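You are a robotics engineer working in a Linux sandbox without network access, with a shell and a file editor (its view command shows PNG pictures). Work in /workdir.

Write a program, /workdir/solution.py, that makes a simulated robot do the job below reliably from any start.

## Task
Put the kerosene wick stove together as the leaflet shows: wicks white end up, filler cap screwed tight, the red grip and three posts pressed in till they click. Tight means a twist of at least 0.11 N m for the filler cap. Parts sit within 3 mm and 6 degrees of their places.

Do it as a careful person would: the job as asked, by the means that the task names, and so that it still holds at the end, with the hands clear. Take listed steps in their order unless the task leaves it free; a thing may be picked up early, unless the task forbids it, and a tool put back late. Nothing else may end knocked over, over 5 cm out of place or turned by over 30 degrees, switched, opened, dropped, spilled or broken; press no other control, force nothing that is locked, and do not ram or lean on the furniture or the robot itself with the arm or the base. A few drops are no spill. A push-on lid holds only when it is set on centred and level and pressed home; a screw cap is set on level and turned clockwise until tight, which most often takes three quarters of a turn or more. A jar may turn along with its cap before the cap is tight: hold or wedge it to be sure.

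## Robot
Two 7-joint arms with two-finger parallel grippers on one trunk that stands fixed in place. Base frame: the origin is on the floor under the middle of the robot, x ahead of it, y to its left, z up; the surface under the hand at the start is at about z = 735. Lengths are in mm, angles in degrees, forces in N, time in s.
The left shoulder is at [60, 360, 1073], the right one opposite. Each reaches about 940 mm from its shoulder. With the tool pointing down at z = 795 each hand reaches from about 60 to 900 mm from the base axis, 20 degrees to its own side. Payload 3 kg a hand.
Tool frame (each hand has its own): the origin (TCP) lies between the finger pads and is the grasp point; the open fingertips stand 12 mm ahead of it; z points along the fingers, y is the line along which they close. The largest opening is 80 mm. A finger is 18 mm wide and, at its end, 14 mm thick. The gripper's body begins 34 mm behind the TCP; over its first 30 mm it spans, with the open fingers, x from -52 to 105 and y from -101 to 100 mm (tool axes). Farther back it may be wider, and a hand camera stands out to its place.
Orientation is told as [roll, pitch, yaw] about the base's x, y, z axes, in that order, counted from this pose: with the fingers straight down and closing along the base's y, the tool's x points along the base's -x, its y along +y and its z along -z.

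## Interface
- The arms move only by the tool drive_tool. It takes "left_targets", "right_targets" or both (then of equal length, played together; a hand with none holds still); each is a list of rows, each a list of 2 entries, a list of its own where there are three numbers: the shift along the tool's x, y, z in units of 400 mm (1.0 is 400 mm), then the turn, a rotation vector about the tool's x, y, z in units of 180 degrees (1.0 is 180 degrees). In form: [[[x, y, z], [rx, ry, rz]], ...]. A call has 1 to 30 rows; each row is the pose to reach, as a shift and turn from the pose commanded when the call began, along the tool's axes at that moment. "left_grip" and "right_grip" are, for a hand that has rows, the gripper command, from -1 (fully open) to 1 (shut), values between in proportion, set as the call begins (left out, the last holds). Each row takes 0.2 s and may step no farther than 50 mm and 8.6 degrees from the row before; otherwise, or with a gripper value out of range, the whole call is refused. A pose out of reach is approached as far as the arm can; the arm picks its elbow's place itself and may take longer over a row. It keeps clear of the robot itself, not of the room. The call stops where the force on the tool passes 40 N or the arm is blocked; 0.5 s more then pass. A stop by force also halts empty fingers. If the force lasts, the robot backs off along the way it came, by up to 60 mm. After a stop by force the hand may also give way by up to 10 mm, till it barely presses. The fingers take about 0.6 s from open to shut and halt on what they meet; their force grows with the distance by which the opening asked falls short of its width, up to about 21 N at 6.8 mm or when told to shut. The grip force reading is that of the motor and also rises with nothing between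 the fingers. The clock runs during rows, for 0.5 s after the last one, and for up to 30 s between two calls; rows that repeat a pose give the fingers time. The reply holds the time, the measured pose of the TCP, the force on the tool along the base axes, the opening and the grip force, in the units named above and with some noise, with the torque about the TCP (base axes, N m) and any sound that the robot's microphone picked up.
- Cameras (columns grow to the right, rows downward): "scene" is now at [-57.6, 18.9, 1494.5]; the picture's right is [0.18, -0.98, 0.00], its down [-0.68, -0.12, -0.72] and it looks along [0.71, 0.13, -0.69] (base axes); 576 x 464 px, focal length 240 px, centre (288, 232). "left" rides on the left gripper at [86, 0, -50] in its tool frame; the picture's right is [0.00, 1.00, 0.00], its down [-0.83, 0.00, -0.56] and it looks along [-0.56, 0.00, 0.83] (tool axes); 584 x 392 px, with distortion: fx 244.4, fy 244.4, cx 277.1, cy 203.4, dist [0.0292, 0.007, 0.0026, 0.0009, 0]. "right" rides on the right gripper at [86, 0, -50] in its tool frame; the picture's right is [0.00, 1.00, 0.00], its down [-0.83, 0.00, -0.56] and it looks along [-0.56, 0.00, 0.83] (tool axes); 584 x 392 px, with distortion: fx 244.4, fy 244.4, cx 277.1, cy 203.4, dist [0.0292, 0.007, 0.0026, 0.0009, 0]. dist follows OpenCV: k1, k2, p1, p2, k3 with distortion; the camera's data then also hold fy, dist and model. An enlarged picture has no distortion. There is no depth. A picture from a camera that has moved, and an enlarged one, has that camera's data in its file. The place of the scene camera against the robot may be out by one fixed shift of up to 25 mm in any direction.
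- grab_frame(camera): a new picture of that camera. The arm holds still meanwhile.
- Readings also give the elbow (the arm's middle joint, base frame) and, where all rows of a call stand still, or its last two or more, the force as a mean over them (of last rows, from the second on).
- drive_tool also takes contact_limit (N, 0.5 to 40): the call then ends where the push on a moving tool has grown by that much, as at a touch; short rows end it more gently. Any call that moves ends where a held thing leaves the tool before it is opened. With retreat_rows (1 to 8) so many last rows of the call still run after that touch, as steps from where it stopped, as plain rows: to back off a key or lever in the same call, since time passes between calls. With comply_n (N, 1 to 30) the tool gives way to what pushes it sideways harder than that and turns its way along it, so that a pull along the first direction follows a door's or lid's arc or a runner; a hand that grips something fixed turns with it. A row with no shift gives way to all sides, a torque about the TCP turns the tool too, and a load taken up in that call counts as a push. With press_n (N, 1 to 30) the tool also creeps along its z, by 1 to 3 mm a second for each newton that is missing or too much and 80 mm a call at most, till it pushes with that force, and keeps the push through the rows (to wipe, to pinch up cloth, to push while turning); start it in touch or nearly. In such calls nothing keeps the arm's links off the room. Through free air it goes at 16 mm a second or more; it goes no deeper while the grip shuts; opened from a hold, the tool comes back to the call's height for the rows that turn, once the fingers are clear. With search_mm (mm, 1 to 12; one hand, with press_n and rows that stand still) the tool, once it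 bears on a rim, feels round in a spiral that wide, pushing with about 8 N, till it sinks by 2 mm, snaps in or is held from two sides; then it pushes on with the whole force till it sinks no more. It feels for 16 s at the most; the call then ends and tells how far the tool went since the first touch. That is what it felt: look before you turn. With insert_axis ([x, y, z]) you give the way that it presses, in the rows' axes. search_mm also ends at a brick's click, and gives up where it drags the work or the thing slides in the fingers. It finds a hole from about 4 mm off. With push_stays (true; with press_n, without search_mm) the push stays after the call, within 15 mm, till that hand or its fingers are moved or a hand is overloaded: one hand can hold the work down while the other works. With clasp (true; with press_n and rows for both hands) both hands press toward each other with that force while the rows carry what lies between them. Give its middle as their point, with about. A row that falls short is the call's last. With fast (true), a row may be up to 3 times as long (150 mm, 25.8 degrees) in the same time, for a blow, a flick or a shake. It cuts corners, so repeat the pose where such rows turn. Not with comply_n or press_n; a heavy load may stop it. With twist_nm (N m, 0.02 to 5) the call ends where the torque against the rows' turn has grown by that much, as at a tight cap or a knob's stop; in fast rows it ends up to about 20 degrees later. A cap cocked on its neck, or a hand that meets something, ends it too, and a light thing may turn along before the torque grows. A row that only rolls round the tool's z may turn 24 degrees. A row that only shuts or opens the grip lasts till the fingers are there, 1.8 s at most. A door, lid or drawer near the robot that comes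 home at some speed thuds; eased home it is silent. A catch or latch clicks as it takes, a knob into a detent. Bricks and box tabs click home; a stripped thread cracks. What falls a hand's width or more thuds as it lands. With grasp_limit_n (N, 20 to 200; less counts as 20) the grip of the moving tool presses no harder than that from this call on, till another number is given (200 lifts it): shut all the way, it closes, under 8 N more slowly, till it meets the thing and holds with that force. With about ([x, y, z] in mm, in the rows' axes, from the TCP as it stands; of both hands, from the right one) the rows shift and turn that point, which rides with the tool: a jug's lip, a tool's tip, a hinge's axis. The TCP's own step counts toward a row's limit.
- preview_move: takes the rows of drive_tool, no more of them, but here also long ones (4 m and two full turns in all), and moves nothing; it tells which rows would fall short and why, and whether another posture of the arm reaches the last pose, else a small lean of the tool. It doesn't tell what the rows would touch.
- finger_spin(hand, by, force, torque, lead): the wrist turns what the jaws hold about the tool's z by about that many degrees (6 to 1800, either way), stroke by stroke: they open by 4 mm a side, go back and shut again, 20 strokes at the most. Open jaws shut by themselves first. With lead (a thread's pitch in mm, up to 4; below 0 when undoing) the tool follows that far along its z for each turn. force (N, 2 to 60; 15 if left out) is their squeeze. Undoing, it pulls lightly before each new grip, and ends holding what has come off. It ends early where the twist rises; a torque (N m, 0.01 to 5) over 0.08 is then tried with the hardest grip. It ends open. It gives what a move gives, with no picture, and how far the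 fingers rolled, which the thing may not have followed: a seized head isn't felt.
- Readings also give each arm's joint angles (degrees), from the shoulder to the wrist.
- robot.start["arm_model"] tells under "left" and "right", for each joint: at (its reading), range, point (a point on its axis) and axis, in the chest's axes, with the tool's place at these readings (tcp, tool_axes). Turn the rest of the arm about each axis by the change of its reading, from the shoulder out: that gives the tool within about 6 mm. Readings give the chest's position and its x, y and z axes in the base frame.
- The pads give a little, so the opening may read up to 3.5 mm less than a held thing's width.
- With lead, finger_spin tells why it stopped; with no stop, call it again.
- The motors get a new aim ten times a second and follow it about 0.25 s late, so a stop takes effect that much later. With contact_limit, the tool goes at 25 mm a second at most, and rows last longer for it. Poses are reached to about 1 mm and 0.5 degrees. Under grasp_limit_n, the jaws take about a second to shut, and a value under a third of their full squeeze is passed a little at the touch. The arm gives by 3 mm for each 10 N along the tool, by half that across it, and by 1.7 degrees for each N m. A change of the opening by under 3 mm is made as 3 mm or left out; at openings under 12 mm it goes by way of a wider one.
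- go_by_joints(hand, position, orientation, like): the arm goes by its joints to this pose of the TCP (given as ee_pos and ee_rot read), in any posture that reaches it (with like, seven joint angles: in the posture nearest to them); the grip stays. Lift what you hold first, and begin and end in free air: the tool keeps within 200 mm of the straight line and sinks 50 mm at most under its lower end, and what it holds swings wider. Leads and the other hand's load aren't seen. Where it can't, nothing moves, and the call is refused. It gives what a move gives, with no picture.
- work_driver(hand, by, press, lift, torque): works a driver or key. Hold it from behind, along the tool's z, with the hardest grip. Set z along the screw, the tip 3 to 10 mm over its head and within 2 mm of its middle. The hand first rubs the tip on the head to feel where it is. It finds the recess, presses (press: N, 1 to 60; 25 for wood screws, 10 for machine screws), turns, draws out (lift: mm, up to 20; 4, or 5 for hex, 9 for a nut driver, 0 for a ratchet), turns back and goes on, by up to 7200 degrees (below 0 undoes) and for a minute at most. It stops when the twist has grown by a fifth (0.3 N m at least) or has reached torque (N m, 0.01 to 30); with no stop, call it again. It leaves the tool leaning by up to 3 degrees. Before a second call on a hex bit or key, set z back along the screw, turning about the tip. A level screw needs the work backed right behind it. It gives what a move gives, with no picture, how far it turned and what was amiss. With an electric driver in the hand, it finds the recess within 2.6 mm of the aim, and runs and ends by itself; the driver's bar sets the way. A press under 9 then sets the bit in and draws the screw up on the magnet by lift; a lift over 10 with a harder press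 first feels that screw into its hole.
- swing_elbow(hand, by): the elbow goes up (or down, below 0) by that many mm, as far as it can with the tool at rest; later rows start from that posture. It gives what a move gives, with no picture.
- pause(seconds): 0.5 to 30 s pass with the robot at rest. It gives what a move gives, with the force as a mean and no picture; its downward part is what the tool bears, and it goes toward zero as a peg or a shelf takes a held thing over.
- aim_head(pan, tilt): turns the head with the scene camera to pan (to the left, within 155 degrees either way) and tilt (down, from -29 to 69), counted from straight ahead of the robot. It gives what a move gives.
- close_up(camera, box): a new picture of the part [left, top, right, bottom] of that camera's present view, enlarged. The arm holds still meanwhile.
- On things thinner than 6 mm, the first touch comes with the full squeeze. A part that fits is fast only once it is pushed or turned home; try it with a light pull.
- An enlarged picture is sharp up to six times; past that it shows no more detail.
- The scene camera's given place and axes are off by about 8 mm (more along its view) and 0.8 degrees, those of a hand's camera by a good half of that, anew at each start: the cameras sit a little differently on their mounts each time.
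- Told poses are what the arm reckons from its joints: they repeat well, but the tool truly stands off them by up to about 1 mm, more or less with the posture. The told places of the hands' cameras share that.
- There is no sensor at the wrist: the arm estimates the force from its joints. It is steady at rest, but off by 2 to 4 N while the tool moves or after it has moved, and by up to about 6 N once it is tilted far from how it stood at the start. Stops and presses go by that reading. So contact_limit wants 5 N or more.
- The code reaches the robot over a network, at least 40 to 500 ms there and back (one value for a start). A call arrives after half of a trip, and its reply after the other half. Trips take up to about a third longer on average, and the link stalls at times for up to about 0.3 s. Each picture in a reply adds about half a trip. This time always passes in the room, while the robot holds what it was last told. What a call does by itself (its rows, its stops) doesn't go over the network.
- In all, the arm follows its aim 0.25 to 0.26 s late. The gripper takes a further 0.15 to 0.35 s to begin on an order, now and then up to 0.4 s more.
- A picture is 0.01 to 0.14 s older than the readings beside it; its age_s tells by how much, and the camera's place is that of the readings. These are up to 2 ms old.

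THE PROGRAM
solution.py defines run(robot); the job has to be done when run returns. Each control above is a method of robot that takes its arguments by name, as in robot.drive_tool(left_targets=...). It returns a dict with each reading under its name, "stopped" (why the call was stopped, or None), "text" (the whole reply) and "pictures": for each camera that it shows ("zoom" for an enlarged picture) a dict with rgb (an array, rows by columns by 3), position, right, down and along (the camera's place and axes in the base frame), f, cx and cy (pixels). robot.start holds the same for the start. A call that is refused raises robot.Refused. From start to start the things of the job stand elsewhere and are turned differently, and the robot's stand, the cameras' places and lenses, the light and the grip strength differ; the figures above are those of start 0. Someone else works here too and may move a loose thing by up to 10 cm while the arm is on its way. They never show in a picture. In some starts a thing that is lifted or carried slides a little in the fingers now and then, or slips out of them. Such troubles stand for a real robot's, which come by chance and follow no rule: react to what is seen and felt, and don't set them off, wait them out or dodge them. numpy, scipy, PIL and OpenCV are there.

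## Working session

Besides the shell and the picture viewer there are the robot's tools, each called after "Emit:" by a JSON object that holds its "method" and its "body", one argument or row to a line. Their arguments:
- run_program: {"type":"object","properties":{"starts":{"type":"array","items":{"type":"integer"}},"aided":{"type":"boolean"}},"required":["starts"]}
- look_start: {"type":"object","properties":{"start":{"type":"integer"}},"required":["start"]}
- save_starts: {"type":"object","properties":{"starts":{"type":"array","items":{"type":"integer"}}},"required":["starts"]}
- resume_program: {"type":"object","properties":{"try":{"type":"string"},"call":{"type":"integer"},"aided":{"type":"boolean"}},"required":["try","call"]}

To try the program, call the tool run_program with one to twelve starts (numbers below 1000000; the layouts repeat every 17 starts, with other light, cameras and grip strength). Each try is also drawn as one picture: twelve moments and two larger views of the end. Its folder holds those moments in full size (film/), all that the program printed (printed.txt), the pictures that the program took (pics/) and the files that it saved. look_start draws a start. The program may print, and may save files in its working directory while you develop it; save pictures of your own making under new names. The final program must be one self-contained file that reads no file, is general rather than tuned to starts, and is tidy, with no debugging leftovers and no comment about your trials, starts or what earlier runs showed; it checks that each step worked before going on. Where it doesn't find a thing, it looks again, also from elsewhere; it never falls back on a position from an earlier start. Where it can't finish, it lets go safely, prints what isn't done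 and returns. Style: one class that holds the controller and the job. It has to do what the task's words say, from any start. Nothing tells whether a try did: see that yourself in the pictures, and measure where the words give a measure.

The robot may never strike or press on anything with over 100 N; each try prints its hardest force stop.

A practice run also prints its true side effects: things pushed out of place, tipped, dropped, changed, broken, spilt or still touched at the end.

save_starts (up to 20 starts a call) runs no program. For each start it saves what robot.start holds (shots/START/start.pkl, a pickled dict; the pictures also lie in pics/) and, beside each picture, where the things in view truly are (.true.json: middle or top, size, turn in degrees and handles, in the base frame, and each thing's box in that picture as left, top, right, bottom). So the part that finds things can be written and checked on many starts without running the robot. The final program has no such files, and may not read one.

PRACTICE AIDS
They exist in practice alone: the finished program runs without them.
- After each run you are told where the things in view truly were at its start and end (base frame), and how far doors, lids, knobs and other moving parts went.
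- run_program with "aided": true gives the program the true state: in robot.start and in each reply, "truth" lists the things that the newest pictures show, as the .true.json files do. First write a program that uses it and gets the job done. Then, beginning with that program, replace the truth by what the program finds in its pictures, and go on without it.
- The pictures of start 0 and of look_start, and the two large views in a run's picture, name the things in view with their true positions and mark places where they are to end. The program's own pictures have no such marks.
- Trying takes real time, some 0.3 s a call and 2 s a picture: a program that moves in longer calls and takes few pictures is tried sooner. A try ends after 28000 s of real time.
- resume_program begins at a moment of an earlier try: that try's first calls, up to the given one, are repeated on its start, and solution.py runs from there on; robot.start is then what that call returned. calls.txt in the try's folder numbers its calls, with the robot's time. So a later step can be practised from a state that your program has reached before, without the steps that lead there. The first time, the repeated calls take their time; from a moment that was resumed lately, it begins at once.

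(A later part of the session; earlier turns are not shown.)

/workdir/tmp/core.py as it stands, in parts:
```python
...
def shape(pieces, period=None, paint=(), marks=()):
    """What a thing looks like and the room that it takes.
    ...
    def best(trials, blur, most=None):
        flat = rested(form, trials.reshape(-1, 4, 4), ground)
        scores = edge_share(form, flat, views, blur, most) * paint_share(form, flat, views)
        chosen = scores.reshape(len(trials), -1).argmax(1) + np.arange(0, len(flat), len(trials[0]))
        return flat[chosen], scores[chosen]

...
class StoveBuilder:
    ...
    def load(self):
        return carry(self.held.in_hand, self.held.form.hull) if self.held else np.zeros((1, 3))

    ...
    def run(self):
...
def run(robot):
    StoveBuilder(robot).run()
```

Emit:
{"method": "run_program", "body": {
  "starts": [120,121,122,123,124,125,126,127,128,129,130,131]
}}

```text
start 120: the program ran to its end; ended at 947 s after 427 calls; force stops 0; side effects: none; picture: runs/036_start120/film.png
truly, at the start (base frame, mm): wick tube middle [711.0, -22.0, 770.0], turned 138.0 degrees; wick tube middle [614.0, -98.0, 758.0], turned -117.0 degrees; wick tube middle [689.0, -125.0, 770.0], turned -132.0 degrees; wick tube middle [632.0, 30.0, 770.0], turned -165.0 degrees; wick tube middle [765.0, -187.0, 770.0], turned -59.0 degrees; wick tube middle [699.0, -202.0, 770.0], turned 98.0 degrees; narrow pierced sleeve middle [807.0, 330.0, 789.0], turned -90.0 degrees; wide pierced sleeve middle [862.0, -253.0, 792.0], turned 151.0 degrees; burner drum middle [842.0, -75.0, 801.0], turned -90.0 degrees; flame spreader middle [677.0, 290.0, 760.0], turned -90.0 degrees; pan support middle [812.0, 513.0, 757.0],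 turned 94.0 degrees; filler cap middle [677.0, 180.0, 756.0], turned -90.0 degrees; wick raiser grip middle [688.0, 67.0, 757.0], turned -117.0 degrees; stove post middle [727.0, -125.0, 814.0], turned -90.0 degrees; stove post middle [727.0, -170.0, 814.0], turned -90.0 degrees; stove post middle [727.0, -215.0, 814.0], turned -90.0 degrees
truly, at the end (base frame, mm): wick tube middle [756.0, 160.0, 820.0], turned 153.0 degrees; wick tube middle [720.0, 158.0, 820.0], turned -121.0 degrees; wick tube middle [760.0, 97.0, 820.0], turned -112.0 degrees; wick tube middle [724.0, 96.0, 820.0], turned -158.0 degrees; wick tube middle [776.0, 129.0, 820.0], turned -9.0 degrees; wick tube middle [703.0, 125.0, 820.0], turned 116.0 degrees; narrow pierced sleeve middle [740.0, 128.0, 839.0], turned -105.0 degrees; wide pierced sleeve middle [739.0, 127.0, 842.0], turned 155.0 degrees; burner drum middle [741.0, 127.0, 851.0], turned -104.0 degrees; flame spreader middle [741.0, 127.0, 886.0], turned -105.0 degrees; pan support middle [740.0, 128.0, 929.0], turned 33.0 degrees; filler cap middle [653.0, 123.0, 807.0], turned -89.0 degrees; wick raiser grip middle [787.0, 54.0, 811.0], turned -113.0 degrees; stove post middle [694.0, 198.0, 864.0], turned -98.0 degrees; stove post middle [823.0, 131.0, 864.0], turned -53.0 degrees; stove post middle [701.0, 52.0, 864.0], turned -68.0 degrees
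The stove is put together.

start 121: the program ran to its end; ended at 965 s after 433 calls; force stops 0; side effects: none; picture: runs/036_start121/film.png
truly, at the start (base frame, mm): wick tube middle [632.0, -164.0, 770.0], turned -94.0 degrees; wick tube middle [562.0, -45.0, 758.0], turned 123.0 degrees; wick tube middle [638.0, -39.0, 770.0], turned 155.0 degrees; wick tube middle [565.0, -110.0, 758.0], turned -73.0 degrees; wick tube middle [649.0, -206.0, 770.0], turned -147.0 degrees; wick tube middle [550.0, -7.0, 741.0], turned -87.0 degrees; narrow pierced sleeve middle [728.0, 272.0, 789.0], turned 21.0 degrees; wide pierced sleeve middle [811.0, -258.0, 792.0], turned 2.0 degrees; burner drum middle [792.0, -125.0, 801.0], turned -90.0 degrees; flame spreader middle [638.0, 290.0, 760.0], turned -23.0 degrees; pan support middle [751.0, 453.0, 757.0], turned -107.0 degrees; filler cap middle [628.0, 138.0, 756.0], turned 149.0 degrees; wick raiser grip middle [550.0, 207.0, 747.0], turned -115.0 degrees; stove post middle [677.0, -175.0, 814.0], turned -90.0 degrees; stove post middle [677.0, -220.0, 814.0], turned -90.0 degrees; stove post middle [677.0, -265.0, 814.0], turned -90.0 degrees
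truly, at the end (base frame, mm): wick tube middle [679.0, 52.0, 820.0], turned -70.0 degrees; wick tube middle [659.0, 82.0, 820.0], turned 135.0 degrees; wick tube middle [732.0, 86.0, 820.0], turned 167.0 degrees; wick tube middle [712.0, 115.0, 820.0], turned -50.0 degrees; wick tube middle [676.0, 115.0, 820.0], turned 156.0 degrees; wick tube middle [714.0, 53.0, 820.0], turned -125.0 degrees; narrow pierced sleeve middle [696.0, 84.0, 839.0], turned 8.0 degrees; wide pierced sleeve middle [695.0, 83.0, 842.0], turned 26.0 degrees; burner drum middle [697.0, 83.0, 851.0], turned -70.0 degrees; flame spreader middle [696.0, 84.0, 886.0], turned -37.0 degrees; pan support middle [696.0, 84.0, 929.0], turned -88.0 degrees; filler cap middle [608.0, 81.0, 807.0], turned 156.0 degrees; wick raiser grip middle [742.0, 10.0, 811.0], turned -178.0 degrees; stove post middle [651.0, 155.0, 864.0], turned -66.0 degrees; stove post middle [656.0, 10.0, 864.0], turned -74.0 degrees; stove post middle [779.0, 87.0, 864.0], turned -59.0 degrees
The stove is put together.

start 122: the program ran to its end; ended at 817 s after 373 calls; force stops 0; side effects: none; picture: runs/036_start122/film.png
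truly, at the start (base frame, mm): wick tube middle [549.0, -47.0, 741.0], turned -90.0 degrees; wick tube middle [706.0, 9.0, 770.0], turned 127.0 degrees; wick tube middle [652.0, -27.0, 770.0], turned -85.0 degrees; wick tube middle [658.0, 6.0, 770.0], turned -90.0 degrees; wick tube middle [570.0, 91.0, 758.0], turned -31.0 degrees; wick tube middle [633.0, -241.0, 770.0], turned -167.0 degrees; narrow pierced sleeve middle [757.0, 380.0, 789.0], turned -90.0 degrees; wide pierced sleeve middle [792.0, -214.0, 792.0], turned -94.0 degrees; burner drum middle [792.0, -25.0, 801.0], turned -90.0 degrees; flame spreader middle [649.0, 384.0, 760.0], turned 169.0 degrees; pan support middle [701.0, 550.0, 757.0], turned 69.0 degrees; filler cap middle [612.0, 274.0, 756.0], turned 55.0 degrees; wick raiser grip middle [594.0, 173.0, 757.0], turned -25.0 degrees; stove post middle [677.0, -75.0, 814.0], turned -90.0 degrees; stove post middle [677.0, -120.0, 814.0], turned -90.0 degrees; stove post middle [677.0, -165.0, 814.0], turned -90.0 degrees
truly, at the end (base frame, mm): wick tube middle [731.0, 192.0, 820.0], turned 33.0 degrees; wick tube middle [743.0, 130.0, 820.0], turned 34.0 degrees; wick tube middle [695.0, 185.0, 820.0], turned -57.0 degrees; wick tube middle [754.0, 165.0, 820.0], turned -75.0 degrees; wick tube middle [683.0, 152.0, 820.0], turned -21.0 degrees; narrow pierced sleeve middle [719.0, 159.0, 839.0], turned -107.0 degrees; wide pierced sleeve middle [719.0, 158.0, 842.0], turned -118.0 degrees; burner drum middle [720.0, 157.0, 851.0], turned -82.0 degrees; flame spreader middle [719.0, 158.0, 886.0], turned 150.0 degrees; pan support middle [719.0, 159.0, 929.0], turned 40.0 degrees; filler cap middle [634.0, 142.0, 807.0], turned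 52.0 degrees; wick raiser grip middle [775.0, 92.0, 811.0], turned -69.0 degrees; stove post middle [665.0, 222.0, 864.0], turned -68.0 degrees; stove post middle [802.0, 173.0, 864.0], turned -67.0 degrees; stove post middle [691.0, 79.0, 864.0], turned -76.0 degrees
The stove is put together.

start 123: the program ran to its end; ended at 978 s after 413 calls; force stops 0; side effects: none; picture: runs/036_start123/film.png
truly, at the start (base frame, mm): wick tube middle [631.0, -40.0, 770.0], turned -17.0 degrees; wick tube middle [695.0, -25.0, 770.0], turned -159.0 degrees; wick tube middle [660.0, -129.0, 770.0], turned -16.0 degrees; wick tube middle [621.0, -128.0, 758.0], turned 118.0 degrees; wick tube middle [691.0, 54.0, 770.0], turned 167.0 degrees; wick tube middle [620.0, -299.0, 758.0], turned 28.0 degrees; narrow pierced sleeve middle [799.0, 319.0, 789.0], turned 16.0 degrees; wide pierced sleeve middle [909.0, -252.0, 792.0], turned 32.0 degrees; burner drum middle [842.0, -75.0, 801.0], turned -90.0 degrees; flame spreader middle [677.0, 290.0, 760.0], turned -90.0 degrees; pan support middle [786.0, 519.0, 757.0], turned -92.0 degrees; filler cap middle [672.0, 154.0, 756.0], turned -123.0 degrees; wick raiser grip middle [657.0, 39.0, 757.0], turned 11.0 degrees; stove post middle [727.0, -125.0, 814.0], turned -90.0 degrees; stove post middle [727.0, -170.0, 814.0], turned -90.0 degrees; stove post middle [727.0, -215.0, 814.0], turned -90.0 degrees
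truly, at the end (base frame, mm): wick tube middle [702.0, 141.0, 820.0], turned -1.0 degrees; wick tube middle [757.0, 171.0, 820.0], turned -144.0 degrees; wick tube middle [721.0, 171.0, 820.0], turned 34.0 degrees; wick tube middle [755.0, 108.0, 820.0], turned 140.0 degrees; wick tube middle [719.0, 109.0, 820.0], turned 180.0 degrees; wick tube middle [774.0, 139.0, 820.0], turned -49.0 degrees; narrow pierced sleeve middle [739.0, 139.0, 839.0], turned -2.0 degrees; wide pierced sleeve middle [739.0, 139.0, 842.0], turned 75.0 degrees; burner drum middle [739.0, 140.0, 851.0], turned -85.0 degrees; flame spreader middle [738.0, 140.0, 886.0], turned -104.0 degrees; pan support middle [739.0, 140.0, 929.0], turned -91.0 degrees; filler cap middle [651.0, 141.0, 807.0], turned -126.0 degrees; wick raiser grip middle [780.0, 63.0, 811.0], turned -72.0 degrees; stove post middle [822.0, 138.0, 864.0], turned -66.0 degrees; stove post middle [698.0, 213.0, 864.0], turned -102.0 degrees; stove post middle [695.0, 68.0, 864.0], turned -68.0 degrees
The stove is put together.

start 124: the program ran to its end; ended at 1192 s after 507 calls; force stops 0; side effects: none; picture: runs/036_start124/film.png
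truly, at the start (base frame, mm): wick tube middle [705.0, -112.0, 770.0], turned -85.0 degrees; wick tube middle [550.0, 23.0, 741.0], turned -93.0 degrees; wick tube middle [680.0, -38.0, 770.0], turned 160.0 degrees; wick tube middle [607.0, 35.0, 770.0], turned -42.0 degrees; wick tube middle [619.0, -298.0, 770.0], turned -116.0 degrees; wick tube middle [731.0, -173.0, 770.0], turned -169.0 degrees; narrow pierced sleeve middle [757.0, 330.0, 789.0], turned -90.0 degrees; wide pierced sleeve middle [776.0, -298.0, 792.0], turned 47.0 degrees; burner drum middle [792.0, -75.0, 801.0], turned -90.0 degrees; flame spreader middle [627.0, 290.0, 760.0], turned -90.0 degrees; pan support middle [700.0, 474.0, 757.0], turned -175.0 degrees; filler cap middle [631.0, 202.0, 756.0], turned -180.0 degrees; wick raiser grip middle [604.0, 74.0, 757.0], turned 65.0 degrees; stove post middle [677.0, -125.0, 814.0], turned -90.0 degrees; stove post middle [677.0, -170.0, 814.0], turned -90.0 degrees; stove post middle [677.0, -215.0, 814.0], turned -90.0 degrees
truly, at the end (base frame, mm): wick tube middle [734.0, 178.0, 820.0], turned -61.0 degrees; wick tube middle [697.0, 116.0, 820.0], turned -141.0 degrees; wick tube middle [697.0, 179.0, 820.0], turned 178.0 degrees; wick tube middle [733.0, 117.0, 820.0], turned -31.0 degrees; wick tube middle [679.0, 148.0, 820.0], turned -110.0 degrees; wick tube middle [751.0, 147.0, 820.0], turned -66.0 degrees; narrow pierced sleeve middle [715.0, 148.0, 839.0], turned -101.0 degrees; wide pierced sleeve middle [715.0, 147.0, 842.0], turned 78.0 degrees; burner drum middle [716.0, 147.0, 851.0], turned -76.0 degrees; flame spreader middle [716.0, 149.0, 886.0], turned -105.0 degrees; pan support middle [715.0, 148.0, 929.0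], turned 149.0 degrees; filler cap middle [628.0, 149.0, 807.0], turned 175.0 degrees; wick raiser grip middle [758.0, 72.0, 811.0], turned -9.0 degrees; stove post middle [672.0, 75.0, 864.0], turned -73.0 degrees; stove post middle [799.0, 147.0, 864.0], turned -52.0 degrees; stove post middle [674.0, 221.0, 864.0], turned -103.0 degrees
The stove is put together.

start 125: the program ran to its end; ended at 1033 s after 401 calls; force stops 0; side effects: none; picture: runs/036_start125/film.png
truly, at the start (base frame, mm): wick tube middle [575.0, -104.0, 754.0], turned 159.0 degrees; wick tube middle [642.0, -129.0, 770.0], turned 3.0 degrees; wick tube middle [747.0, -68.0, 770.0], turned -9.0 degrees; wick tube middle [656.0, -74.0, 770.0], turned 102.0 degrees; wick tube middle [668.0, -315.0, 747.0], turned 53.0 degrees; wick tube middle [648.0, -170.0, 770.0], turned -69.0 degrees; narrow pierced sleeve middle [757.0, 330.0, 789.0], turned -90.0 degrees; wide pierced sleeve middle [837.0, -258.0, 792.0], turned -50.0 degrees; burner drum middle [834.0, -94.0, 801.0], turned -92.0 degrees; flame spreader middle [660.0, 325.0, 760.0], turned 87.0 degrees; pan support middle [631.0, 504.0, 757.0], turned 94.0 degrees; filler cap middle [628.0, 217.0, 756.0], turned 35.0 degrees; wick raiser grip middle [566.0, 165.0, 747.0], turned 82.0 degrees; stove post middle [677.0, -125.0, 814.0], turned -90.0 degrees; stove post middle [677.0, -170.0, 814.0], turned -90.0 degrees; stove post middle [677.0, -215.0, 814.0], turned -90.0 degrees
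truly, at the end (base frame, mm): wick tube middle [654.0, 103.0, 820.0], turned -100.0 degrees; wick tube middle [726.0, 108.0, 820.0], turned -45.0 degrees; wick tube middle [707.0, 137.0, 820.0], turned 51.0 degrees; wick tube middle [674.0, 73.0, 820.0], turned 113.0 degrees; wick tube middle [710.0, 75.0, 820.0], turned 79.0 degrees; wick tube middle [671.0, 136.0, 820.0], turned -124.0 degrees; narrow pierced sleeve middle [690.0, 106.0, 839.0], turned -113.0 degrees; wide pierced sleeve middle [689.0, 106.0, 842.0], turned -14.0 degrees; burner drum middle [690.0, 106.0, 851.0], turned -71.0 degrees; flame spreader middle [689.0, 107.0, 886.0], turned 71.0 degrees; pan support middle [690.0, 106.0, 929.0], turned 33.0 degrees; filler cap middle [603.0, 101.0, 807.0], turned 19.0 degrees; wick raiser grip middle [737.0, 32.0, 811.0], turned -76.0 degrees; stove post middle [774.0, 110.0, 864.0], turned -74.0 degrees; stove post middle [652.0, 31.0, 864.0], turned -73.0 degrees; stove post middle [645.0, 176.0, 864.0], turned -55.0 degrees
The stove is put together.

start 126: the program ran to its end; ended at 1003 s after 400 calls; force stops 0; side effects: none; picture: runs/036_start126/film.png
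truly, at the start (base frame, mm): wick tube middle [599.0, 27.0, 741.0], turned -95.0 degrees; wick tube middle [739.0, -33.0, 770.0], turned 98.0 degrees; wick tube middle [744.0, 0.0, 770.0], turned -116.0 degrees; wick tube middle [599.0, -89.0, 741.0], turned 91.0 degrees; wick tube middle [712.0, -198.0, 770.0], turned 81.0 degrees; wick tube middle [618.0, -213.0, 758.0], turned -58.0 degrees; narrow pierced sleeve middle [807.0, 380.0, 789.0], turned -90.0 degrees; wide pierced sleeve middle [839.0, -219.0, 792.0], turned 117.0 degrees; burner drum middle [842.0, -25.0, 801.0], turned -90.0 degrees; flame spreader middle [701.0, 396.0, 760.0], turned 67.0 degrees; pan support middle [784.0, 556.0, 757.0], turned -99.0 degrees; filler cap middle [664.0, 218.0, 756.0], turned -134.0 degrees; wick raiser grip middle [657.0, 272.0, 757.0], turned -99.0 degrees; stove post middle [727.0, -75.0, 814.0], turned -90.0 degrees; stove post middle [727.0, -120.0, 814.0], turned -90.0 degrees; stove post middle [727.0, -165.0, 814.0], turned -90.0 degrees
truly, at the end (base frame, mm): wick tube middle [704.0, 151.0, 820.0], turned 6.0 degrees; wick tube middle [776.0, 152.0, 820.0], turned 78.0 degrees; wick tube middle [758.0, 183.0, 820.0], turned -98.0 degrees; wick tube middle [721.0, 182.0, 820.0], turned 152.0 degrees; narrow pierced sleeve middle [741.0, 152.0, 839.0], turned -110.0 degrees; wide pierced sleeve middle [741.0, 151.0, 842.0], turned 159.0 degrees; burner drum middle [741.0, 151.0, 851.0], turned -59.0 degrees; flame spreader middle [740.0, 151.0, 886.0], turned 44.0 degrees; pan support middle [741.0, 152.0, 929.0], turned -89.0 degrees; filler cap middle [653.0, 150.0, 807.0], turned -158.0 degrees; wick raiser grip middle [785.0, 77.0, 811.0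], turned -89.0 degrees; stove post middle [824.0, 153.0, 864.0], turned -74.0 degrees; stove post middle [697.0, 223.0, 864.0], turned -103.0 degrees; stove post middle [700.0, 78.0, 864.0], turned -74.0 degrees
The stove is put together.

start 127: the program ran to its end; ended at 872 s after 405 calls; force stops 0; side effects: none; picture: runs/036_start127/film.png
truly, at the start (base frame, mm): wick tube middle [730.0, -133.0, 770.0], turned -177.0 degrees; wick tube middle [735.0, -88.0, 770.0], turned -114.0 degrees; wick tube middle [742.0, -29.0, 770.0], turned 166.0 degrees; wick tube middle [665.0, -39.0, 758.0], turned -51.0 degrees; wick tube middle [678.0, -150.0, 770.0], turned -163.0 degrees; wick tube middle [729.0, -274.0, 770.0], turned 176.0 degrees; narrow pierced sleeve middle [857.0, 330.0, 789.0], turned -90.0 degrees; wide pierced sleeve middle [918.0, -286.0, 792.0], turned 156.0 degrees; burner drum middle [929.0, -131.0, 801.0], turned 0.0 degrees; flame spreader middle [718.0, 285.0, 760.0], turned -76.0 degrees; pan support middle [854.0, 480.0, 757.0], turned -96.0 degrees; filler cap middle [727.0, 180.0, 756.0], turned -90.0 degrees; wick raiser grip middle [699.0, 130.0, 757.0], turned -163.0 degrees; stove post middle [777.0, -125.0, 814.0], turned -90.0 degrees; stove post middle [777.0, -170.0, 814.0], turned -90.0 degrees; stove post middle [777.0, -215.0, 814.0], turned -90.0 degrees
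truly, at the end (base frame, mm): wick tube middle [772.0, 179.0, 820.0], turned -117.0 degrees; wick tube middle [773.0, 117.0, 820.0], turned -96.0 degrees; wick tube middle [808.0, 179.0, 820.0], turned -177.0 degrees; wick tube middle [755.0, 148.0, 820.0], turned -33.0 degrees; wick tube middle [809.0, 117.0, 820.0], turned -143.0 degrees; wick tube middle [827.0, 149.0, 820.0], turned 116.0 degrees; narrow pierced sleeve middle [791.0, 148.0, 839.0], turned -100.0 degrees; wide pierced sleeve middle [792.0, 148.0, 842.0], turned -151.0 degrees; burner drum middle [792.0, 148.0, 851.0], turned 23.0 degrees; flame spreader middle [790.0, 149.0, 886.0], turned -81.0 degrees; pan support middle [792.0, 149.0, 929.0], turned -89.0 degrees; filler cap middle [704.0, 147.0, 807.0], turned -89.0 degrees; wick raiser grip middle [836.0, 73.0, 811.0], turned -136.0 degrees; stove post middle [748.0, 220.0, 864.0], turned -113.0 degrees; stove post middle [875.0, 149.0, 864.0], turned -64.0 degrees; stove post middle [750.0, 75.0, 864.0], turned -81.0 degrees
The stove is put together.

start 128: the program ran to its end; ended at 968 s after 420 calls; force stops 0; side effects: none; picture: runs/036_start128/film.png
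truly, at the start (base frame, mm): wick tube middle [660.0, -82.0, 770.0], turned -149.0 degrees; wick tube middle [549.0, -51.0, 741.0], turned -89.0 degrees; wick tube middle [694.0, -95.0, 770.0], turned -98.0 degrees; wick tube middle [566.0, -126.0, 758.0], turned -54.0 degrees; wick tube middle [578.0, -274.0, 770.0], turned -87.0 degrees; wick tube middle [585.0, -216.0, 770.0], turned -91.0 degrees; narrow pierced sleeve middle [757.0, 280.0, 789.0], turned -90.0 degrees; wide pierced sleeve middle [784.0, -306.0, 792.0], turned 147.0 degrees; burner drum middle [792.0, -125.0, 801.0], turned -90.0 degrees; flame spreader middle [625.0, 224.0, 760.0], turned 4.0 degrees; pan support middle [683.0, 425.0, 757.0], turned -75.0 degrees; filler cap middle [627.0, 130.0, 756.0], turned -90.0 degrees; wick raiser grip middle [636.0, -2.0, 757.0], turned -42.0 degrees; stove post middle [677.0, -175.0, 814.0], turned -90.0 degrees; stove post middle [677.0, -220.0, 814.0], turned -90.0 degrees; stove post middle [677.0, -265.0, 814.0], turned -90.0 degrees
truly, at the end (base frame, mm): wick tube middle [726.0, 72.0, 820.0], turned -162.0 degrees; wick tube middle [710.0, 104.0, 820.0], turned -89.0 degrees; wick tube middle [674.0, 104.0, 820.0], turned -1.0 degrees; wick tube middle [672.0, 42.0, 820.0], turned -38.0 degrees; wick tube middle [707.0, 41.0, 820.0], turned -75.0 degrees; narrow pierced sleeve middle [690.0, 73.0, 839.0], turned -111.0 degrees; wide pierced sleeve middle [691.0, 73.0, 842.0], turned 179.0 degrees; burner drum middle [692.0, 72.0, 851.0], turned -78.0 degrees; flame spreader middle [691.0, 73.0, 886.0], turned -5.0 degrees; pan support middle [691.0, 73.0, 929.0], turned -92.0 degrees; filler cap middle [603.0, 75.0, 807.0], turned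 -97.0 degrees; wick raiser grip middle [732.0, -4.0, 811.0], turned -24.0 degrees; stove post middle [774.0, 71.0, 864.0], turned -58.0 degrees; stove post middle [647.0, 1.0, 864.0], turned -71.0 degrees; stove post middle [650.0, 146.0, 864.0], turned -53.0 degrees
The stove is put together.

start 129: the program ran to its end; ended at 1086 s after 420 calls; force stops 0; side effects: none; picture: runs/036_start129/film.png
truly, at the start (base frame, mm): wick tube middle [696.0, -82.0, 770.0], turned -17.0 degrees; wick tube middle [611.0, -121.0, 758.0], turned 121.0 degrees; wick tube middle [679.0, -154.0, 770.0], turned 165.0 degrees; wick tube middle [746.0, -133.0, 770.0], turned 154.0 degrees; wick tube middle [618.0, -233.0, 758.0], turned 120.0 degrees; wick tube middle [671.0, -331.0, 770.0], turned -25.0 degrees; narrow pierced sleeve middle [807.0, 280.0, 789.0], turned -90.0 degrees; wide pierced sleeve middle [924.0, -279.0, 792.0], turned 18.0 degrees; burner drum middle [842.0, -125.0, 801.0], turned -90.0 degrees; flame spreader middle [677.0, 240.0, 760.0], turned -90.0 degrees; pan support middle [733.0, 425.0, 757.0], turned -75.0 degrees; filler cap middle [660.0, 71.0, 756.0], turned -50.0 degrees; wick raiser grip middle [600.0, 180.0, 747.0], turned 82.0 degrees; stove post middle [727.0, -175.0, 814.0], turned -90.0 degrees; stove post middle [727.0, -220.0, 814.0], turned -90.0 degrees; stove post middle [727.0, -265.0, 814.0], turned -90.0 degrees
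truly, at the end (base frame, mm): wick tube middle [759.0, 107.0, 820.0], turned 38.0 degrees; wick tube middle [723.0, 108.0, 820.0], turned 145.0 degrees; wick tube middle [757.0, 45.0, 820.0], turned -180.0 degrees; wick tube middle [776.0, 76.0, 820.0], turned -117.0 degrees; narrow pierced sleeve middle [741.0, 78.0, 839.0], turned -110.0 degrees; wide pierced sleeve middle [741.0, 77.0, 842.0], turned 40.0 degrees; burner drum middle [741.0, 76.0, 851.0], turned -98.0 degrees; flame spreader middle [741.0, 79.0, 886.0], turned -101.0 degrees; pan support middle [742.0, 77.0, 929.0], turned -92.0 degrees; filler cap middle [653.0, 80.0, 807.0], turned -46.0 degrees; wick raiser grip middle [781.0, 0.0, 811.0], turned -49.0 degrees; stove post middle [701.0, 151.0, 864.0], turned -65.0 degrees; stove post middle [696.0, 6.0, 864.0], turned -71.0 degrees; stove post middle [824.0, 74.0, 864.0], turned -41.0 degrees
The stove is put together.

start 130: the program ran to its end; ended at 862 s after 388 calls; force stops 0; side effects: none; picture: runs/036_start130/film.png
truly, at the start (base frame, mm): wick tube middle [660.0, -38.0, 770.0], turned 168.0 degrees; wick tube middle [604.0, 29.0, 770.0], turned -159.0 degrees; wick tube middle [686.0, -88.0, 770.0], turned -93.0 degrees; wick tube middle [584.0, -10.0, 770.0], turned 8.0 degrees; wick tube middle [635.0, -160.0, 770.0], turned -156.0 degrees; wick tube middle [677.0, -255.0, 770.0], turned -155.0 degrees; narrow pierced sleeve middle [757.0, 330.0, 789.0], turned -90.0 degrees; wide pierced sleeve middle [879.0, -289.0, 790.0], turned -10.0 degrees; burner drum middle [792.0, -75.0, 801.0], turned -90.0 degrees; flame spreader middle [658.0, 325.0, 760.0], turned -173.0 degrees; pan support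 middle [638.0, 481.0, 757.0], turned -79.0 degrees; filler cap middle [627.0, 180.0, 756.0], turned -90.0 degrees; wick raiser grip middle [583.0, 195.0, 757.0], turned 134.0 degrees; stove post middle [677.0, -125.0, 814.0], turned -90.0 degrees; stove post middle [677.0, -170.0, 814.0], turned -90.0 degrees; stove post middle [677.0, -215.0, 814.0], turned -90.0 degrees
truly, at the end (base frame, mm): wick tube middle [739.0, 120.0, 820.0], turned -177.0 degrees; wick tube middle [682.0, 144.0, 820.0], turned -146.0 degrees; wick tube middle [717.0, 148.0, 820.0], turned -49.0 degrees; wick tube middle [690.0, 82.0, 820.0], turned 19.0 degrees; wick tube middle [725.0, 86.0, 820.0], turned -135.0 degrees; narrow pierced sleeve middle [704.0, 116.0, 839.0], turned -105.0 degrees; wide pierced sleeve middle [704.0, 115.0, 842.0], turned 18.0 degrees; burner drum middle [704.0, 115.0, 851.0], turned -68.0 degrees; flame spreader middle [704.0, 117.0, 886.0], turned 168.0 degrees; pan support middle [705.0, 115.0, 929.0], turned -82.0 degrees; filler cap middle [617.0, 104.0, 807.0], turned -106.0 degrees; wick raiser grip middle [756.0, 46.0, 811.0], turned 110.0 degrees; stove post middle [787.0, 126.0, 864.0], turned -64.0 degrees; stove post middle [652.0, 182.0, 864.0], turned -96.0 degrees; stove post middle [671.0, 38.0, 864.0], turned -74.0 degrees
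The stove is put together.

start 131: the program ran to its end; ended at 1010 s after 411 calls; force stops 0; side effects: none; picture: runs/036_start131/film.png
truly, at the start (base frame, mm): wick tube middle [664.0, -41.0, 770.0], turned -139.0 degrees; wick tube middle [549.0, -36.0, 741.0], turned -89.0 degrees; wick tube middle [548.0, 26.0, 741.0], turned -91.0 degrees; wick tube middle [682.0, -14.0, 770.0], turned -2.0 degrees; wick tube middle [739.0, -173.0, 770.0], turned 55.0 degrees; wick tube middle [701.0, -196.0, 770.0], turned -15.0 degrees; narrow pierced sleeve middle [732.0, 412.0, 789.0], turned 23.0 degrees; wide pierced sleeve middle [827.0, -271.0, 789.0], turned 70.0 degrees; burner drum middle [792.0, -25.0, 801.0], turned -90.0 degrees; flame spreader middle [612.0, 365.0, 760.0], turned -162.0 degrees; pan support middle [634.0, 561.0, 757.0], turned -89.0 degrees; filler cap middle [611.0, 231.0, 756.0], turned -179.0 degrees; wick raiser grip middle [560.0, 103.0, 747.0], turned 82.0 degrees; stove post middle [677.0, -75.0, 814.0], turned -90.0 degrees; stove post middle [677.0, -120.0, 814.0], turned -90.0 degrees; stove post middle [677.0, -165.0, 814.0], turned -90.0 degrees
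truly, at the end (base frame, mm): wick tube middle [724.0, 114.0, 820.0], turned -129.0 degrees; wick tube middle [724.0, 176.0, 820.0], turned -56.0 degrees; wick tube middle [688.0, 176.0, 820.0], turned -70.0 degrees; wick tube middle [742.0, 146.0, 820.0], turned -49.0 degrees; wick tube middle [670.0, 143.0, 820.0], turned 35.0 degrees; wick tube middle [689.0, 113.0, 820.0], turned -179.0 degrees; narrow pierced sleeve middle [706.0, 144.0, 839.0], turned 3.0 degrees; wide pierced sleeve middle [706.0, 143.0, 842.0], turned 125.0 degrees; burner drum middle [706.0, 145.0, 851.0], turned -77.0 degrees; flame spreader middle [706.0, 145.0, 886.0], turned -177.0 degrees; pan support middle [707.0, 145.0, 929.0], turned -89.0 degrees; filler cap middle [619.0, 143.0, 807.0], turned -154.0 degrees; wick raiser grip middle [751.0, 70.0, 811.0], turned -76.0 degrees; stove post middle [665.0, 71.0, 864.0], turned -80.0 degrees; stove post middle [790.0, 146.0, 864.0], turned -69.0 degrees; stove post middle [663.0, 217.0, 864.0], turned -102.0 degrees
The stove is put together.
```

```bash
cd /workdir; ls runs/036_start126 runs/036_start126/film; ls runs/036_start126/pics | head -8; ls runs/036_start126/pics | wc -l; sed -n '1,6p;135,160p' runs/036_start126/calls.txt | cut -c1-220; cat runs/036_start126/pics/$(ls runs/036_start126/pics | grep json | sed -n 40p)
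```

```text
runs/036_start126:
calls.txt
film
film.png
pics
printed.txt
solution.py

runs/036_start126/film:
00_0s.png
01_26s.png
02_64s.png
03_90s.png
04_168s.png
05_209s.png
06_316s.png
07_400s.png
08_564s.png
09_702s.png
10_916s.png
11_1003s.png
000_left.json
000_left.png
000_right.json
000_right.png
000_scene.json
000_scene.png
005_zoom.json
005_zoom.png
184
1 3.7 s drive_tool
2 4.2 s preview_move
3 7.2 s drive_tool
4 7.6 s close_up
5 9.7 s preview_move
6 11.3 s drive_tool
135 275.9 s close_up
136 277.0 s preview_move
137 283.1 s drive_tool
138 283.5 s close_up
139 287.2 s drive_tool
140 296.8 s finger_spin
141 297.9 s drive_tool
142 316.0 s finger_spin
143 317.1 s drive_tool
144 334.8 s finger_spin
145 335.8 s drive_tool
146 353.9 s finger_spin
147 355.0 s drive_tool
148 373.0 s finger_spin
149 374.1 s drive_tool
150 400.5 s finger_spin
151 401.5 s drive_tool
152 403.3 s drive_tool
153 403.7 s close_up
154 413.2 s preview_move
155 420.2 s drive_tool
156 420.5 s close_up
157 423.9 s drive_tool
158 425.6 s drive_tool
159 428.2 s drive_tool
160 435.1 s drive_tool
{"position": [572.1, 180.0, 920.7], "right": [0.3467, 0.938, -0.0], "down": [0.7747, -0.2863, 0.5638], "along": [0.5289, -0.1955, -0.8259], "f": 249.6, "cx": 279.6, "cy": 203.8, "age_s": 0.036}
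```

View /workdir/runs/036_start126/film.png

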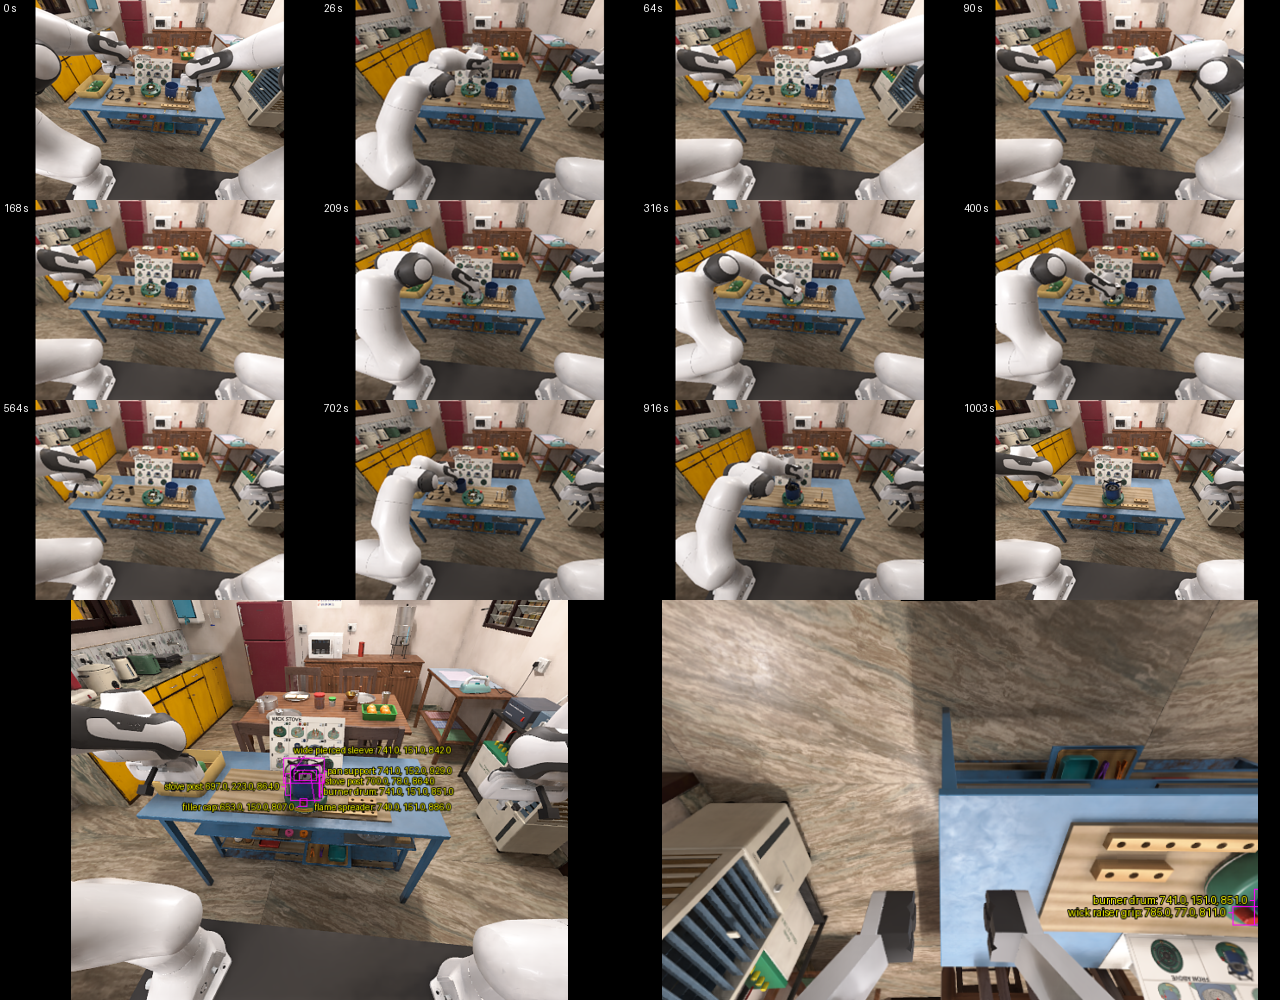

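```bash
cd /workdir && cat > dev/ring.py <<'EOF'
import sys,json,glob,cv2,numpy as np
def ring(run,c,cap):
    c=np.array(c,float); a0=np.arctan2(c[1]-cap[1],c[0]-cap[0]); best=[]
    P=np.array([[c[0]+36*np.cos(a0+k*np.pi/3),c[1]+36*np.sin(a0+k*np.pi/3),840] for k in range(6)])
    for f in sorted(glob.glob(run+'/pics/*_zoom.json')):
        j=json.load(open(f)); im=cv2.imread(f[:-4]+'png'); R=np.array([j['right'],j['down'],j['along']])
        L=(P-j['position'])@R.T
        if L[:,2].min()<30: continue
        px=L[:,:2]/L[:,2:]*j['f']+[j['cx'],j['cy']]
        if (px<8).any() or (px>np.array(im.shape[1::-1])-8).any(): continue
        v=[]
        for (x,y),z in zip(px.astype(int),L[:,2]):
            r=max(int(3*j['f']/z),2); p=im[y-r:y+r+1,x-r:x+r+1].reshape(-1,3).astype(float)
            v.append(np.percentile(p.min(1)-0.5*np.ptp(p,axis=1),70) if len(p) else 0)
        best.append((min(v),f,px,im))
    s,f,px,im=max(best,key=lambda b:b[0]); m=px.mean(0); h=np.ptp(px,axis=0).max()*0.95
    M=np.array([[160/h,0,160-m[0]*160/h],[0,160/h,160-m[1]*160/h]]); o=cv2.warpAffine(im,M,(320,320),flags=cv2.INTER_CUBIC)
    cv2.putText(o,run.split('_')[-1]+' #'+f.split('/')[-1][:3],(4,16),0,0.55,(0,255,255),2); return o
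def sheet(prefix,D,out):
    T=[ring('runs/%s_start%d'%(prefix,k),v[:2],v[2:]) for k,v in D.items()]
    T+=[np.zeros_like(T[0])]*(-len(T)%4)
    cv2.imwrite(out,np.vstack([np.hstack(T[i:i+4]) for i in range(0,len(T),4)]))
EOF
python - <<'EOF'
import sys; sys.path.insert(0,'dev'); from ring import *
sheet('036',{120:(740,128,653,123),121:(696,84,608,81),122:(719,158,634,142),123:(739,140,651,141),124:(715,148,628,149),125:(690,106,603,101),126:(740,152,653,150),127:(791,148,704,147),128:(691,73,603,75),129:(741,77,653,80),130:(704,116,617,104),131:(706,145,619,143)},'tmp/rings036.png')
EOF
for d in runs/036_*; do echo $d spins $(grep -c finger_spin $d/calls.txt) $(awk '{print $4}' $d/calls.txt | sort | uniq -c | tr -s ' \n' ' '); done
```

```text
runs/036_start120 spins 7 98 close_up 264 drive_tool 7 finger_spin 6 pause 52 preview_move
runs/036_start121 spins 6 95 close_up 271 drive_tool 6 finger_spin 8 pause 53 preview_move
runs/036_start122 spins 7 83 close_up 228 drive_tool 7 finger_spin 10 pause 45 preview_move
runs/036_start123 spins 6 93 close_up 259 drive_tool 6 finger_spin 8 pause 47 preview_move
runs/036_start124 spins 7 104 close_up 325 drive_tool 7 finger_spin 1 go_by_joints 9 pause 61 preview_move
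runs/036_start125 spins 6 89 close_up 248 drive_tool 6 finger_spin 7 pause 51 preview_move
runs/036_start126 spins 6 89 close_up 251 drive_tool 6 finger_spin 7 pause 47 preview_move
runs/036_start127 spins 6 92 close_up 254 drive_tool 6 finger_spin 7 pause 46 preview_move
runs/036_start128 spins 7 98 close_up 254 drive_tool 7 finger_spin 5 pause 56 preview_move
runs/036_start129 spins 7 93 close_up 259 drive_tool 7 finger_spin 10 pause 51 preview_move
runs/036_start130 spins 6 90 close_up 236 drive_tool 6 finger_spin 6 pause 50 preview_move
runs/036_start131 spins 6 92 close_up 254 drive_tool 6 finger_spin 7 pause 52 preview_move
```

View /workdir/tmp/rings036.png

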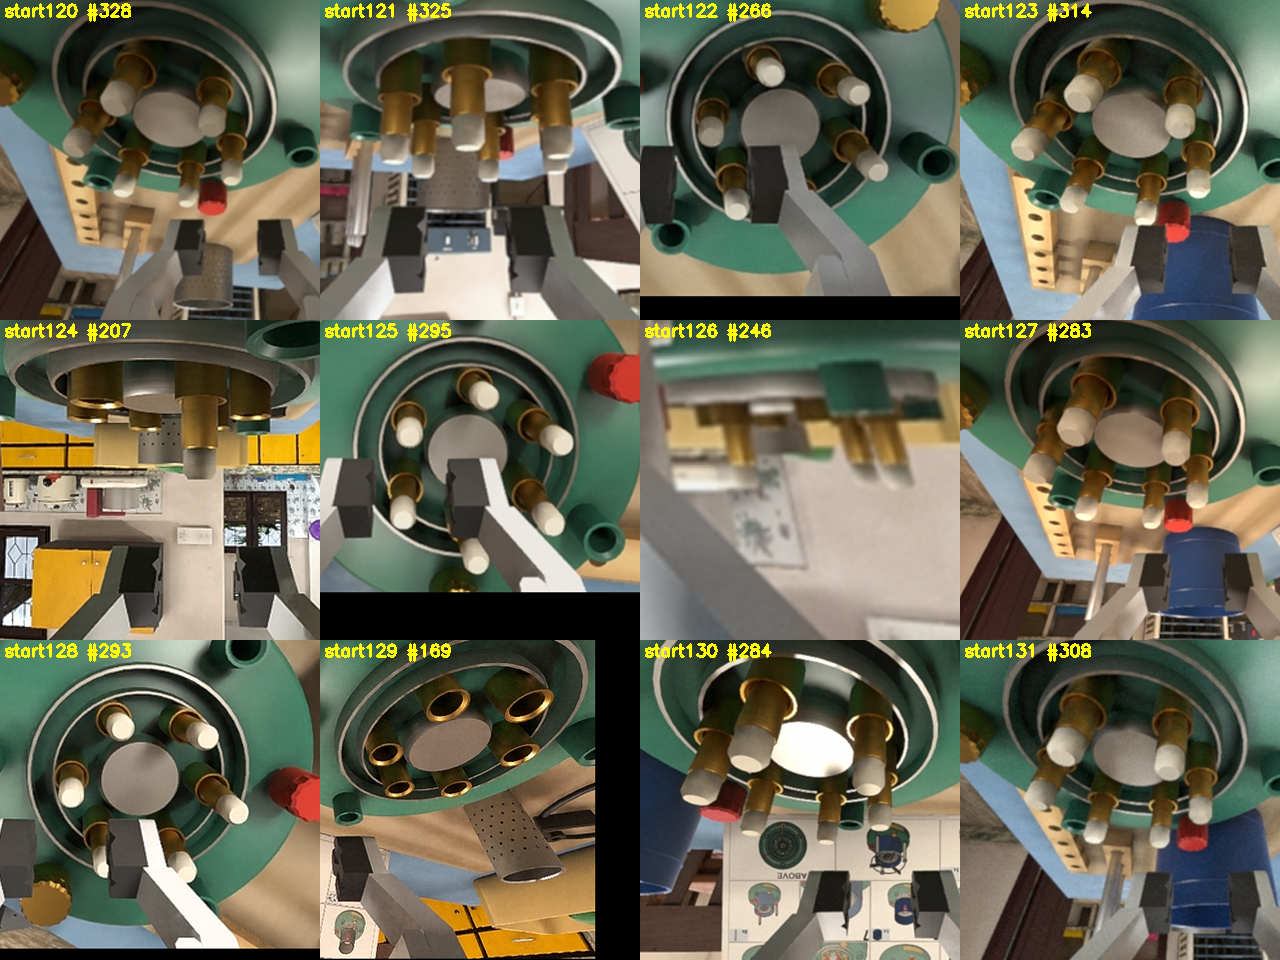

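```bash
cd /workdir && cat > dev/ring2.py <<'EOF'
import sys,json,glob,cv2,numpy as np
def crops(run,c,lo,hi):
    out=[]
    for f in sorted(glob.glob(run+'/pics/*_zoom.json')):
        n=int(f.split('/')[-1][:3])
        if not lo<=n<=hi: continue
        j=json.load(open(f)); im=cv2.imread(f[:-4]+'png'); R=np.array([j['right'],j['down'],j['along']]); L=R@(np.r_[c,828]-j['position'])
        if L[2]<40 or np.linalg.norm(L)>260: continue
        m=L[:2]/L[2]*j['f']+[j['cx'],j['cy']]; h=70*j['f']/L[2]
        if (m<0).any() or (m>im.shape[1::-1]).any(): continue
        o=cv2.warpAffine(im,np.array([[105/h,0,105-m[0]*105/h],[0,105/h,105-m[1]*105/h]]),(210,210),flags=cv2.INTER_CUBIC)
        cv2.putText(o,run[-3:]+' #%d'%n,(4,16),0,0.5,(0,255,255),2); out.append(o)
    return out
def rows(prefix,D,out):
    R=[]
    for k,c in D.items():
        run='runs/%s_start%d'%(prefix,k); N=len(open(run+'/calls.txt').readlines())
        T=crops(run,c,N-150,N-75)[-7:]; T+=[np.zeros((210,210,3),np.uint8)]*(7-len(T)); R.append(np.hstack(T))
    cv2.imwrite(out,np.vstack(R))
EOF
python - <<'EOF'
import sys; sys.path.insert(0,'dev'); from ring2 import *
rows('036',{122:(719,158),124:(715,148),126:(740,152),129:(741,77)},'tmp/rings036b.png')
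EOF
n=$(grep -n go_by_joints runs/036_start124/calls.txt | cut -d: -f1); sed -n "$((n-32)),$((n+6))p" runs/036_start124/calls.txt | paste - - - -
```

```text
297 790.1 s drive_tool	298 791.3 s drive_tool	299 793.2 s drive_tool	300 796.9 s drive_tool
301 797.0 s close_up	302 798.0 s drive_tool	303 800.0 s drive_tool	304 801.1 s drive_tool
305 802.6 s drive_tool	306 802.7 s close_up	307 813.5 s drive_tool	308 813.7 s preview_move
309 818.4 s drive_tool	310 819.6 s pause	311 820.4 s drive_tool	312 820.5 s close_up
313 824.7 s drive_tool	314 826.0 s drive_tool	315 827.7 s drive_tool	316 831.7 s drive_tool
317 833.1 s drive_tool	318 834.2 s drive_tool	319 835.2 s drive_tool	320 836.3 s drive_tool
321 837.3 s drive_tool	322 838.3 s drive_tool	323 839.4 s drive_tool	324 840.4 s drive_tool
325 841.5 s drive_tool	326 842.7 s drive_tool	327 843.9 s drive_tool	328 845.4 s drive_tool
329 850.7 s go_by_joints	330 857.0 s preview_move	331 863.4 s drive_tool	332 863.5 s close_up
333 865.9 s drive_tool	334 867.1 s drive_tool	335 871.4 s preview_move	
```

View /workdir/tmp/rings036b.png

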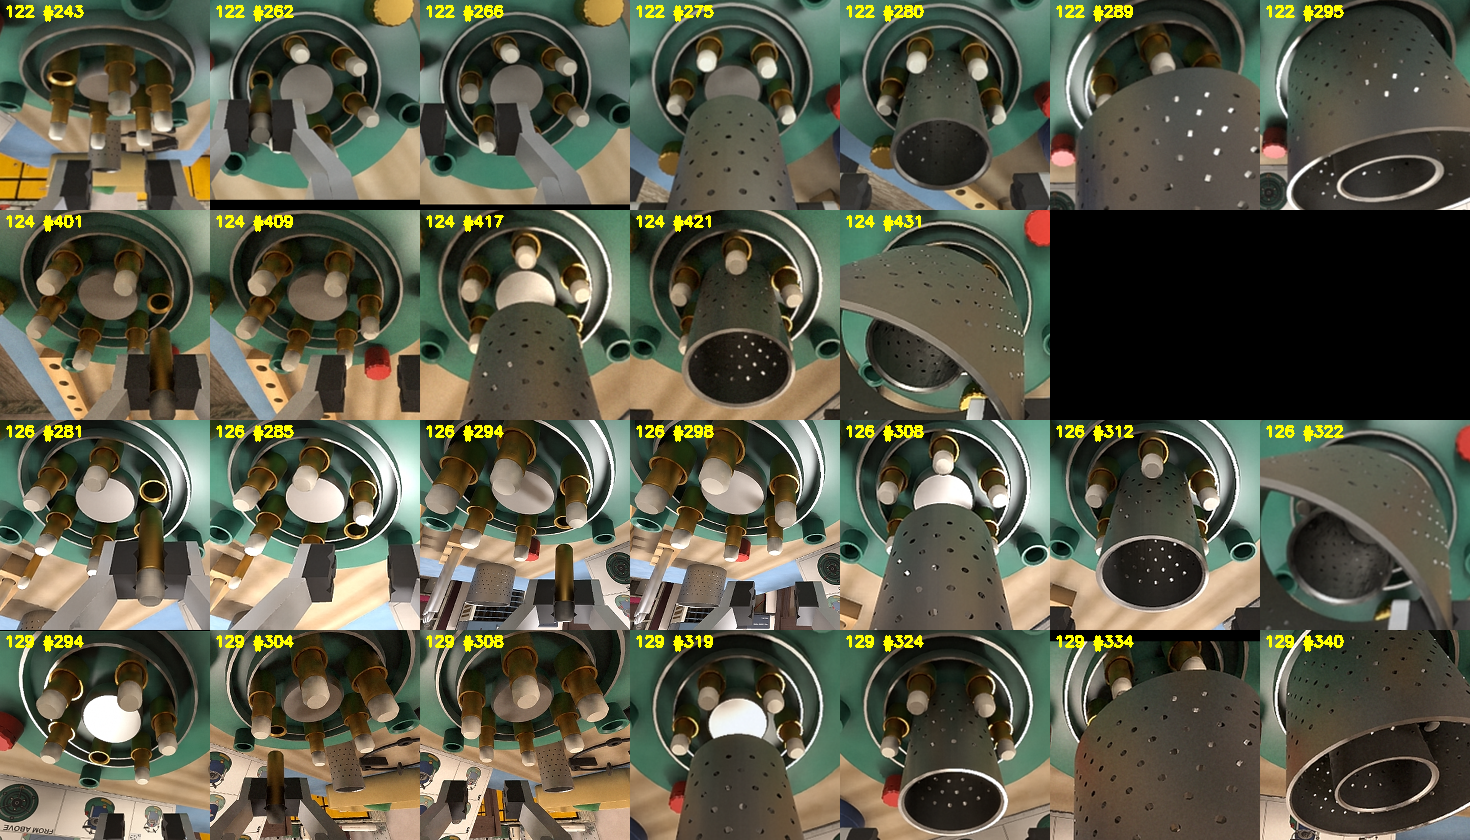

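```bash
cd /workdir && python - <<'EOF'
import cv2,numpy as np,json,glob
T=[]
for f in sorted(glob.glob('runs/036_start124/pics/*_zoom.json')):
    n=int(f.split('/')[-1][:3])
    if 283<=n<=362:
        j=json.load(open(f)); print(n,j['position'],j['along'],j['right']); im=cv2.resize(cv2.imread(f[:-4]+'png'),(350,235)); cv2.putText(im,str(n),(4,16),0,0.6,(0,255,255),2); T.append(im)
T+=[0*T[0]]*(-len(T)%4); cv2.imwrite('tmp/s124.png',np.vstack([np.hstack(T[i:i+4]) for i in range(0,len(T),4)]))
EOF
```

```text
286 [714.8, -118.8, 974.6] [0.2353, -0.1338, -0.9627] [-0.489, -0.8723, 0.0017]
299 [714.8, -114.7, 972.0] [0.252, -0.1005, -0.9625] [-0.3663, -0.9306, 0.0012]
304 [704.7, 30.1, 1004.0] [0.0014, -0.5623, -0.8269] [1.0, -0.0041, 0.0045]
308 [564.0, -110.1, 1005.3] [0.5567, 0.0032, -0.8308] [0.0015, 1.0, 0.0048]
311 [683.9, -165.0, 1035.6] [0.0278, 0.0642, -0.9976] [-0.9386, 0.3449, -0.0039]
322 [723.4, -120.8, 972.9] [0.1722, -0.0757, -0.9821] [-0.4164, -0.9092, -0.0028]
327 [753.7, 178.9, 979.8] [0.1886, 0.0011, -0.982] [-0.0224, -0.9998, -0.0055]
333 [751.0, 178.9, 981.6] [0.194, -0.0014, -0.981] [-0.02, -0.9998, -0.0026]
340 [835.0, 3.1, 965.3] [-0.2316, -0.0659, -0.9706] [0.2647, -0.9643, 0.0023]
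345 [858.7, 369.7, 942.4] [-0.1856, -0.1571, -0.97] [0.6382, -0.7698, 0.0025]
350 [857.8, 369.2, 963.7] [-0.1861, -0.1593, -0.9695] [0.6387, -0.7694, 0.0039]
357 [664.4, -137.3, 916.1] [0.3573, -0.1973, -0.9129] [0.4815, 0.8765, -0.001]
```

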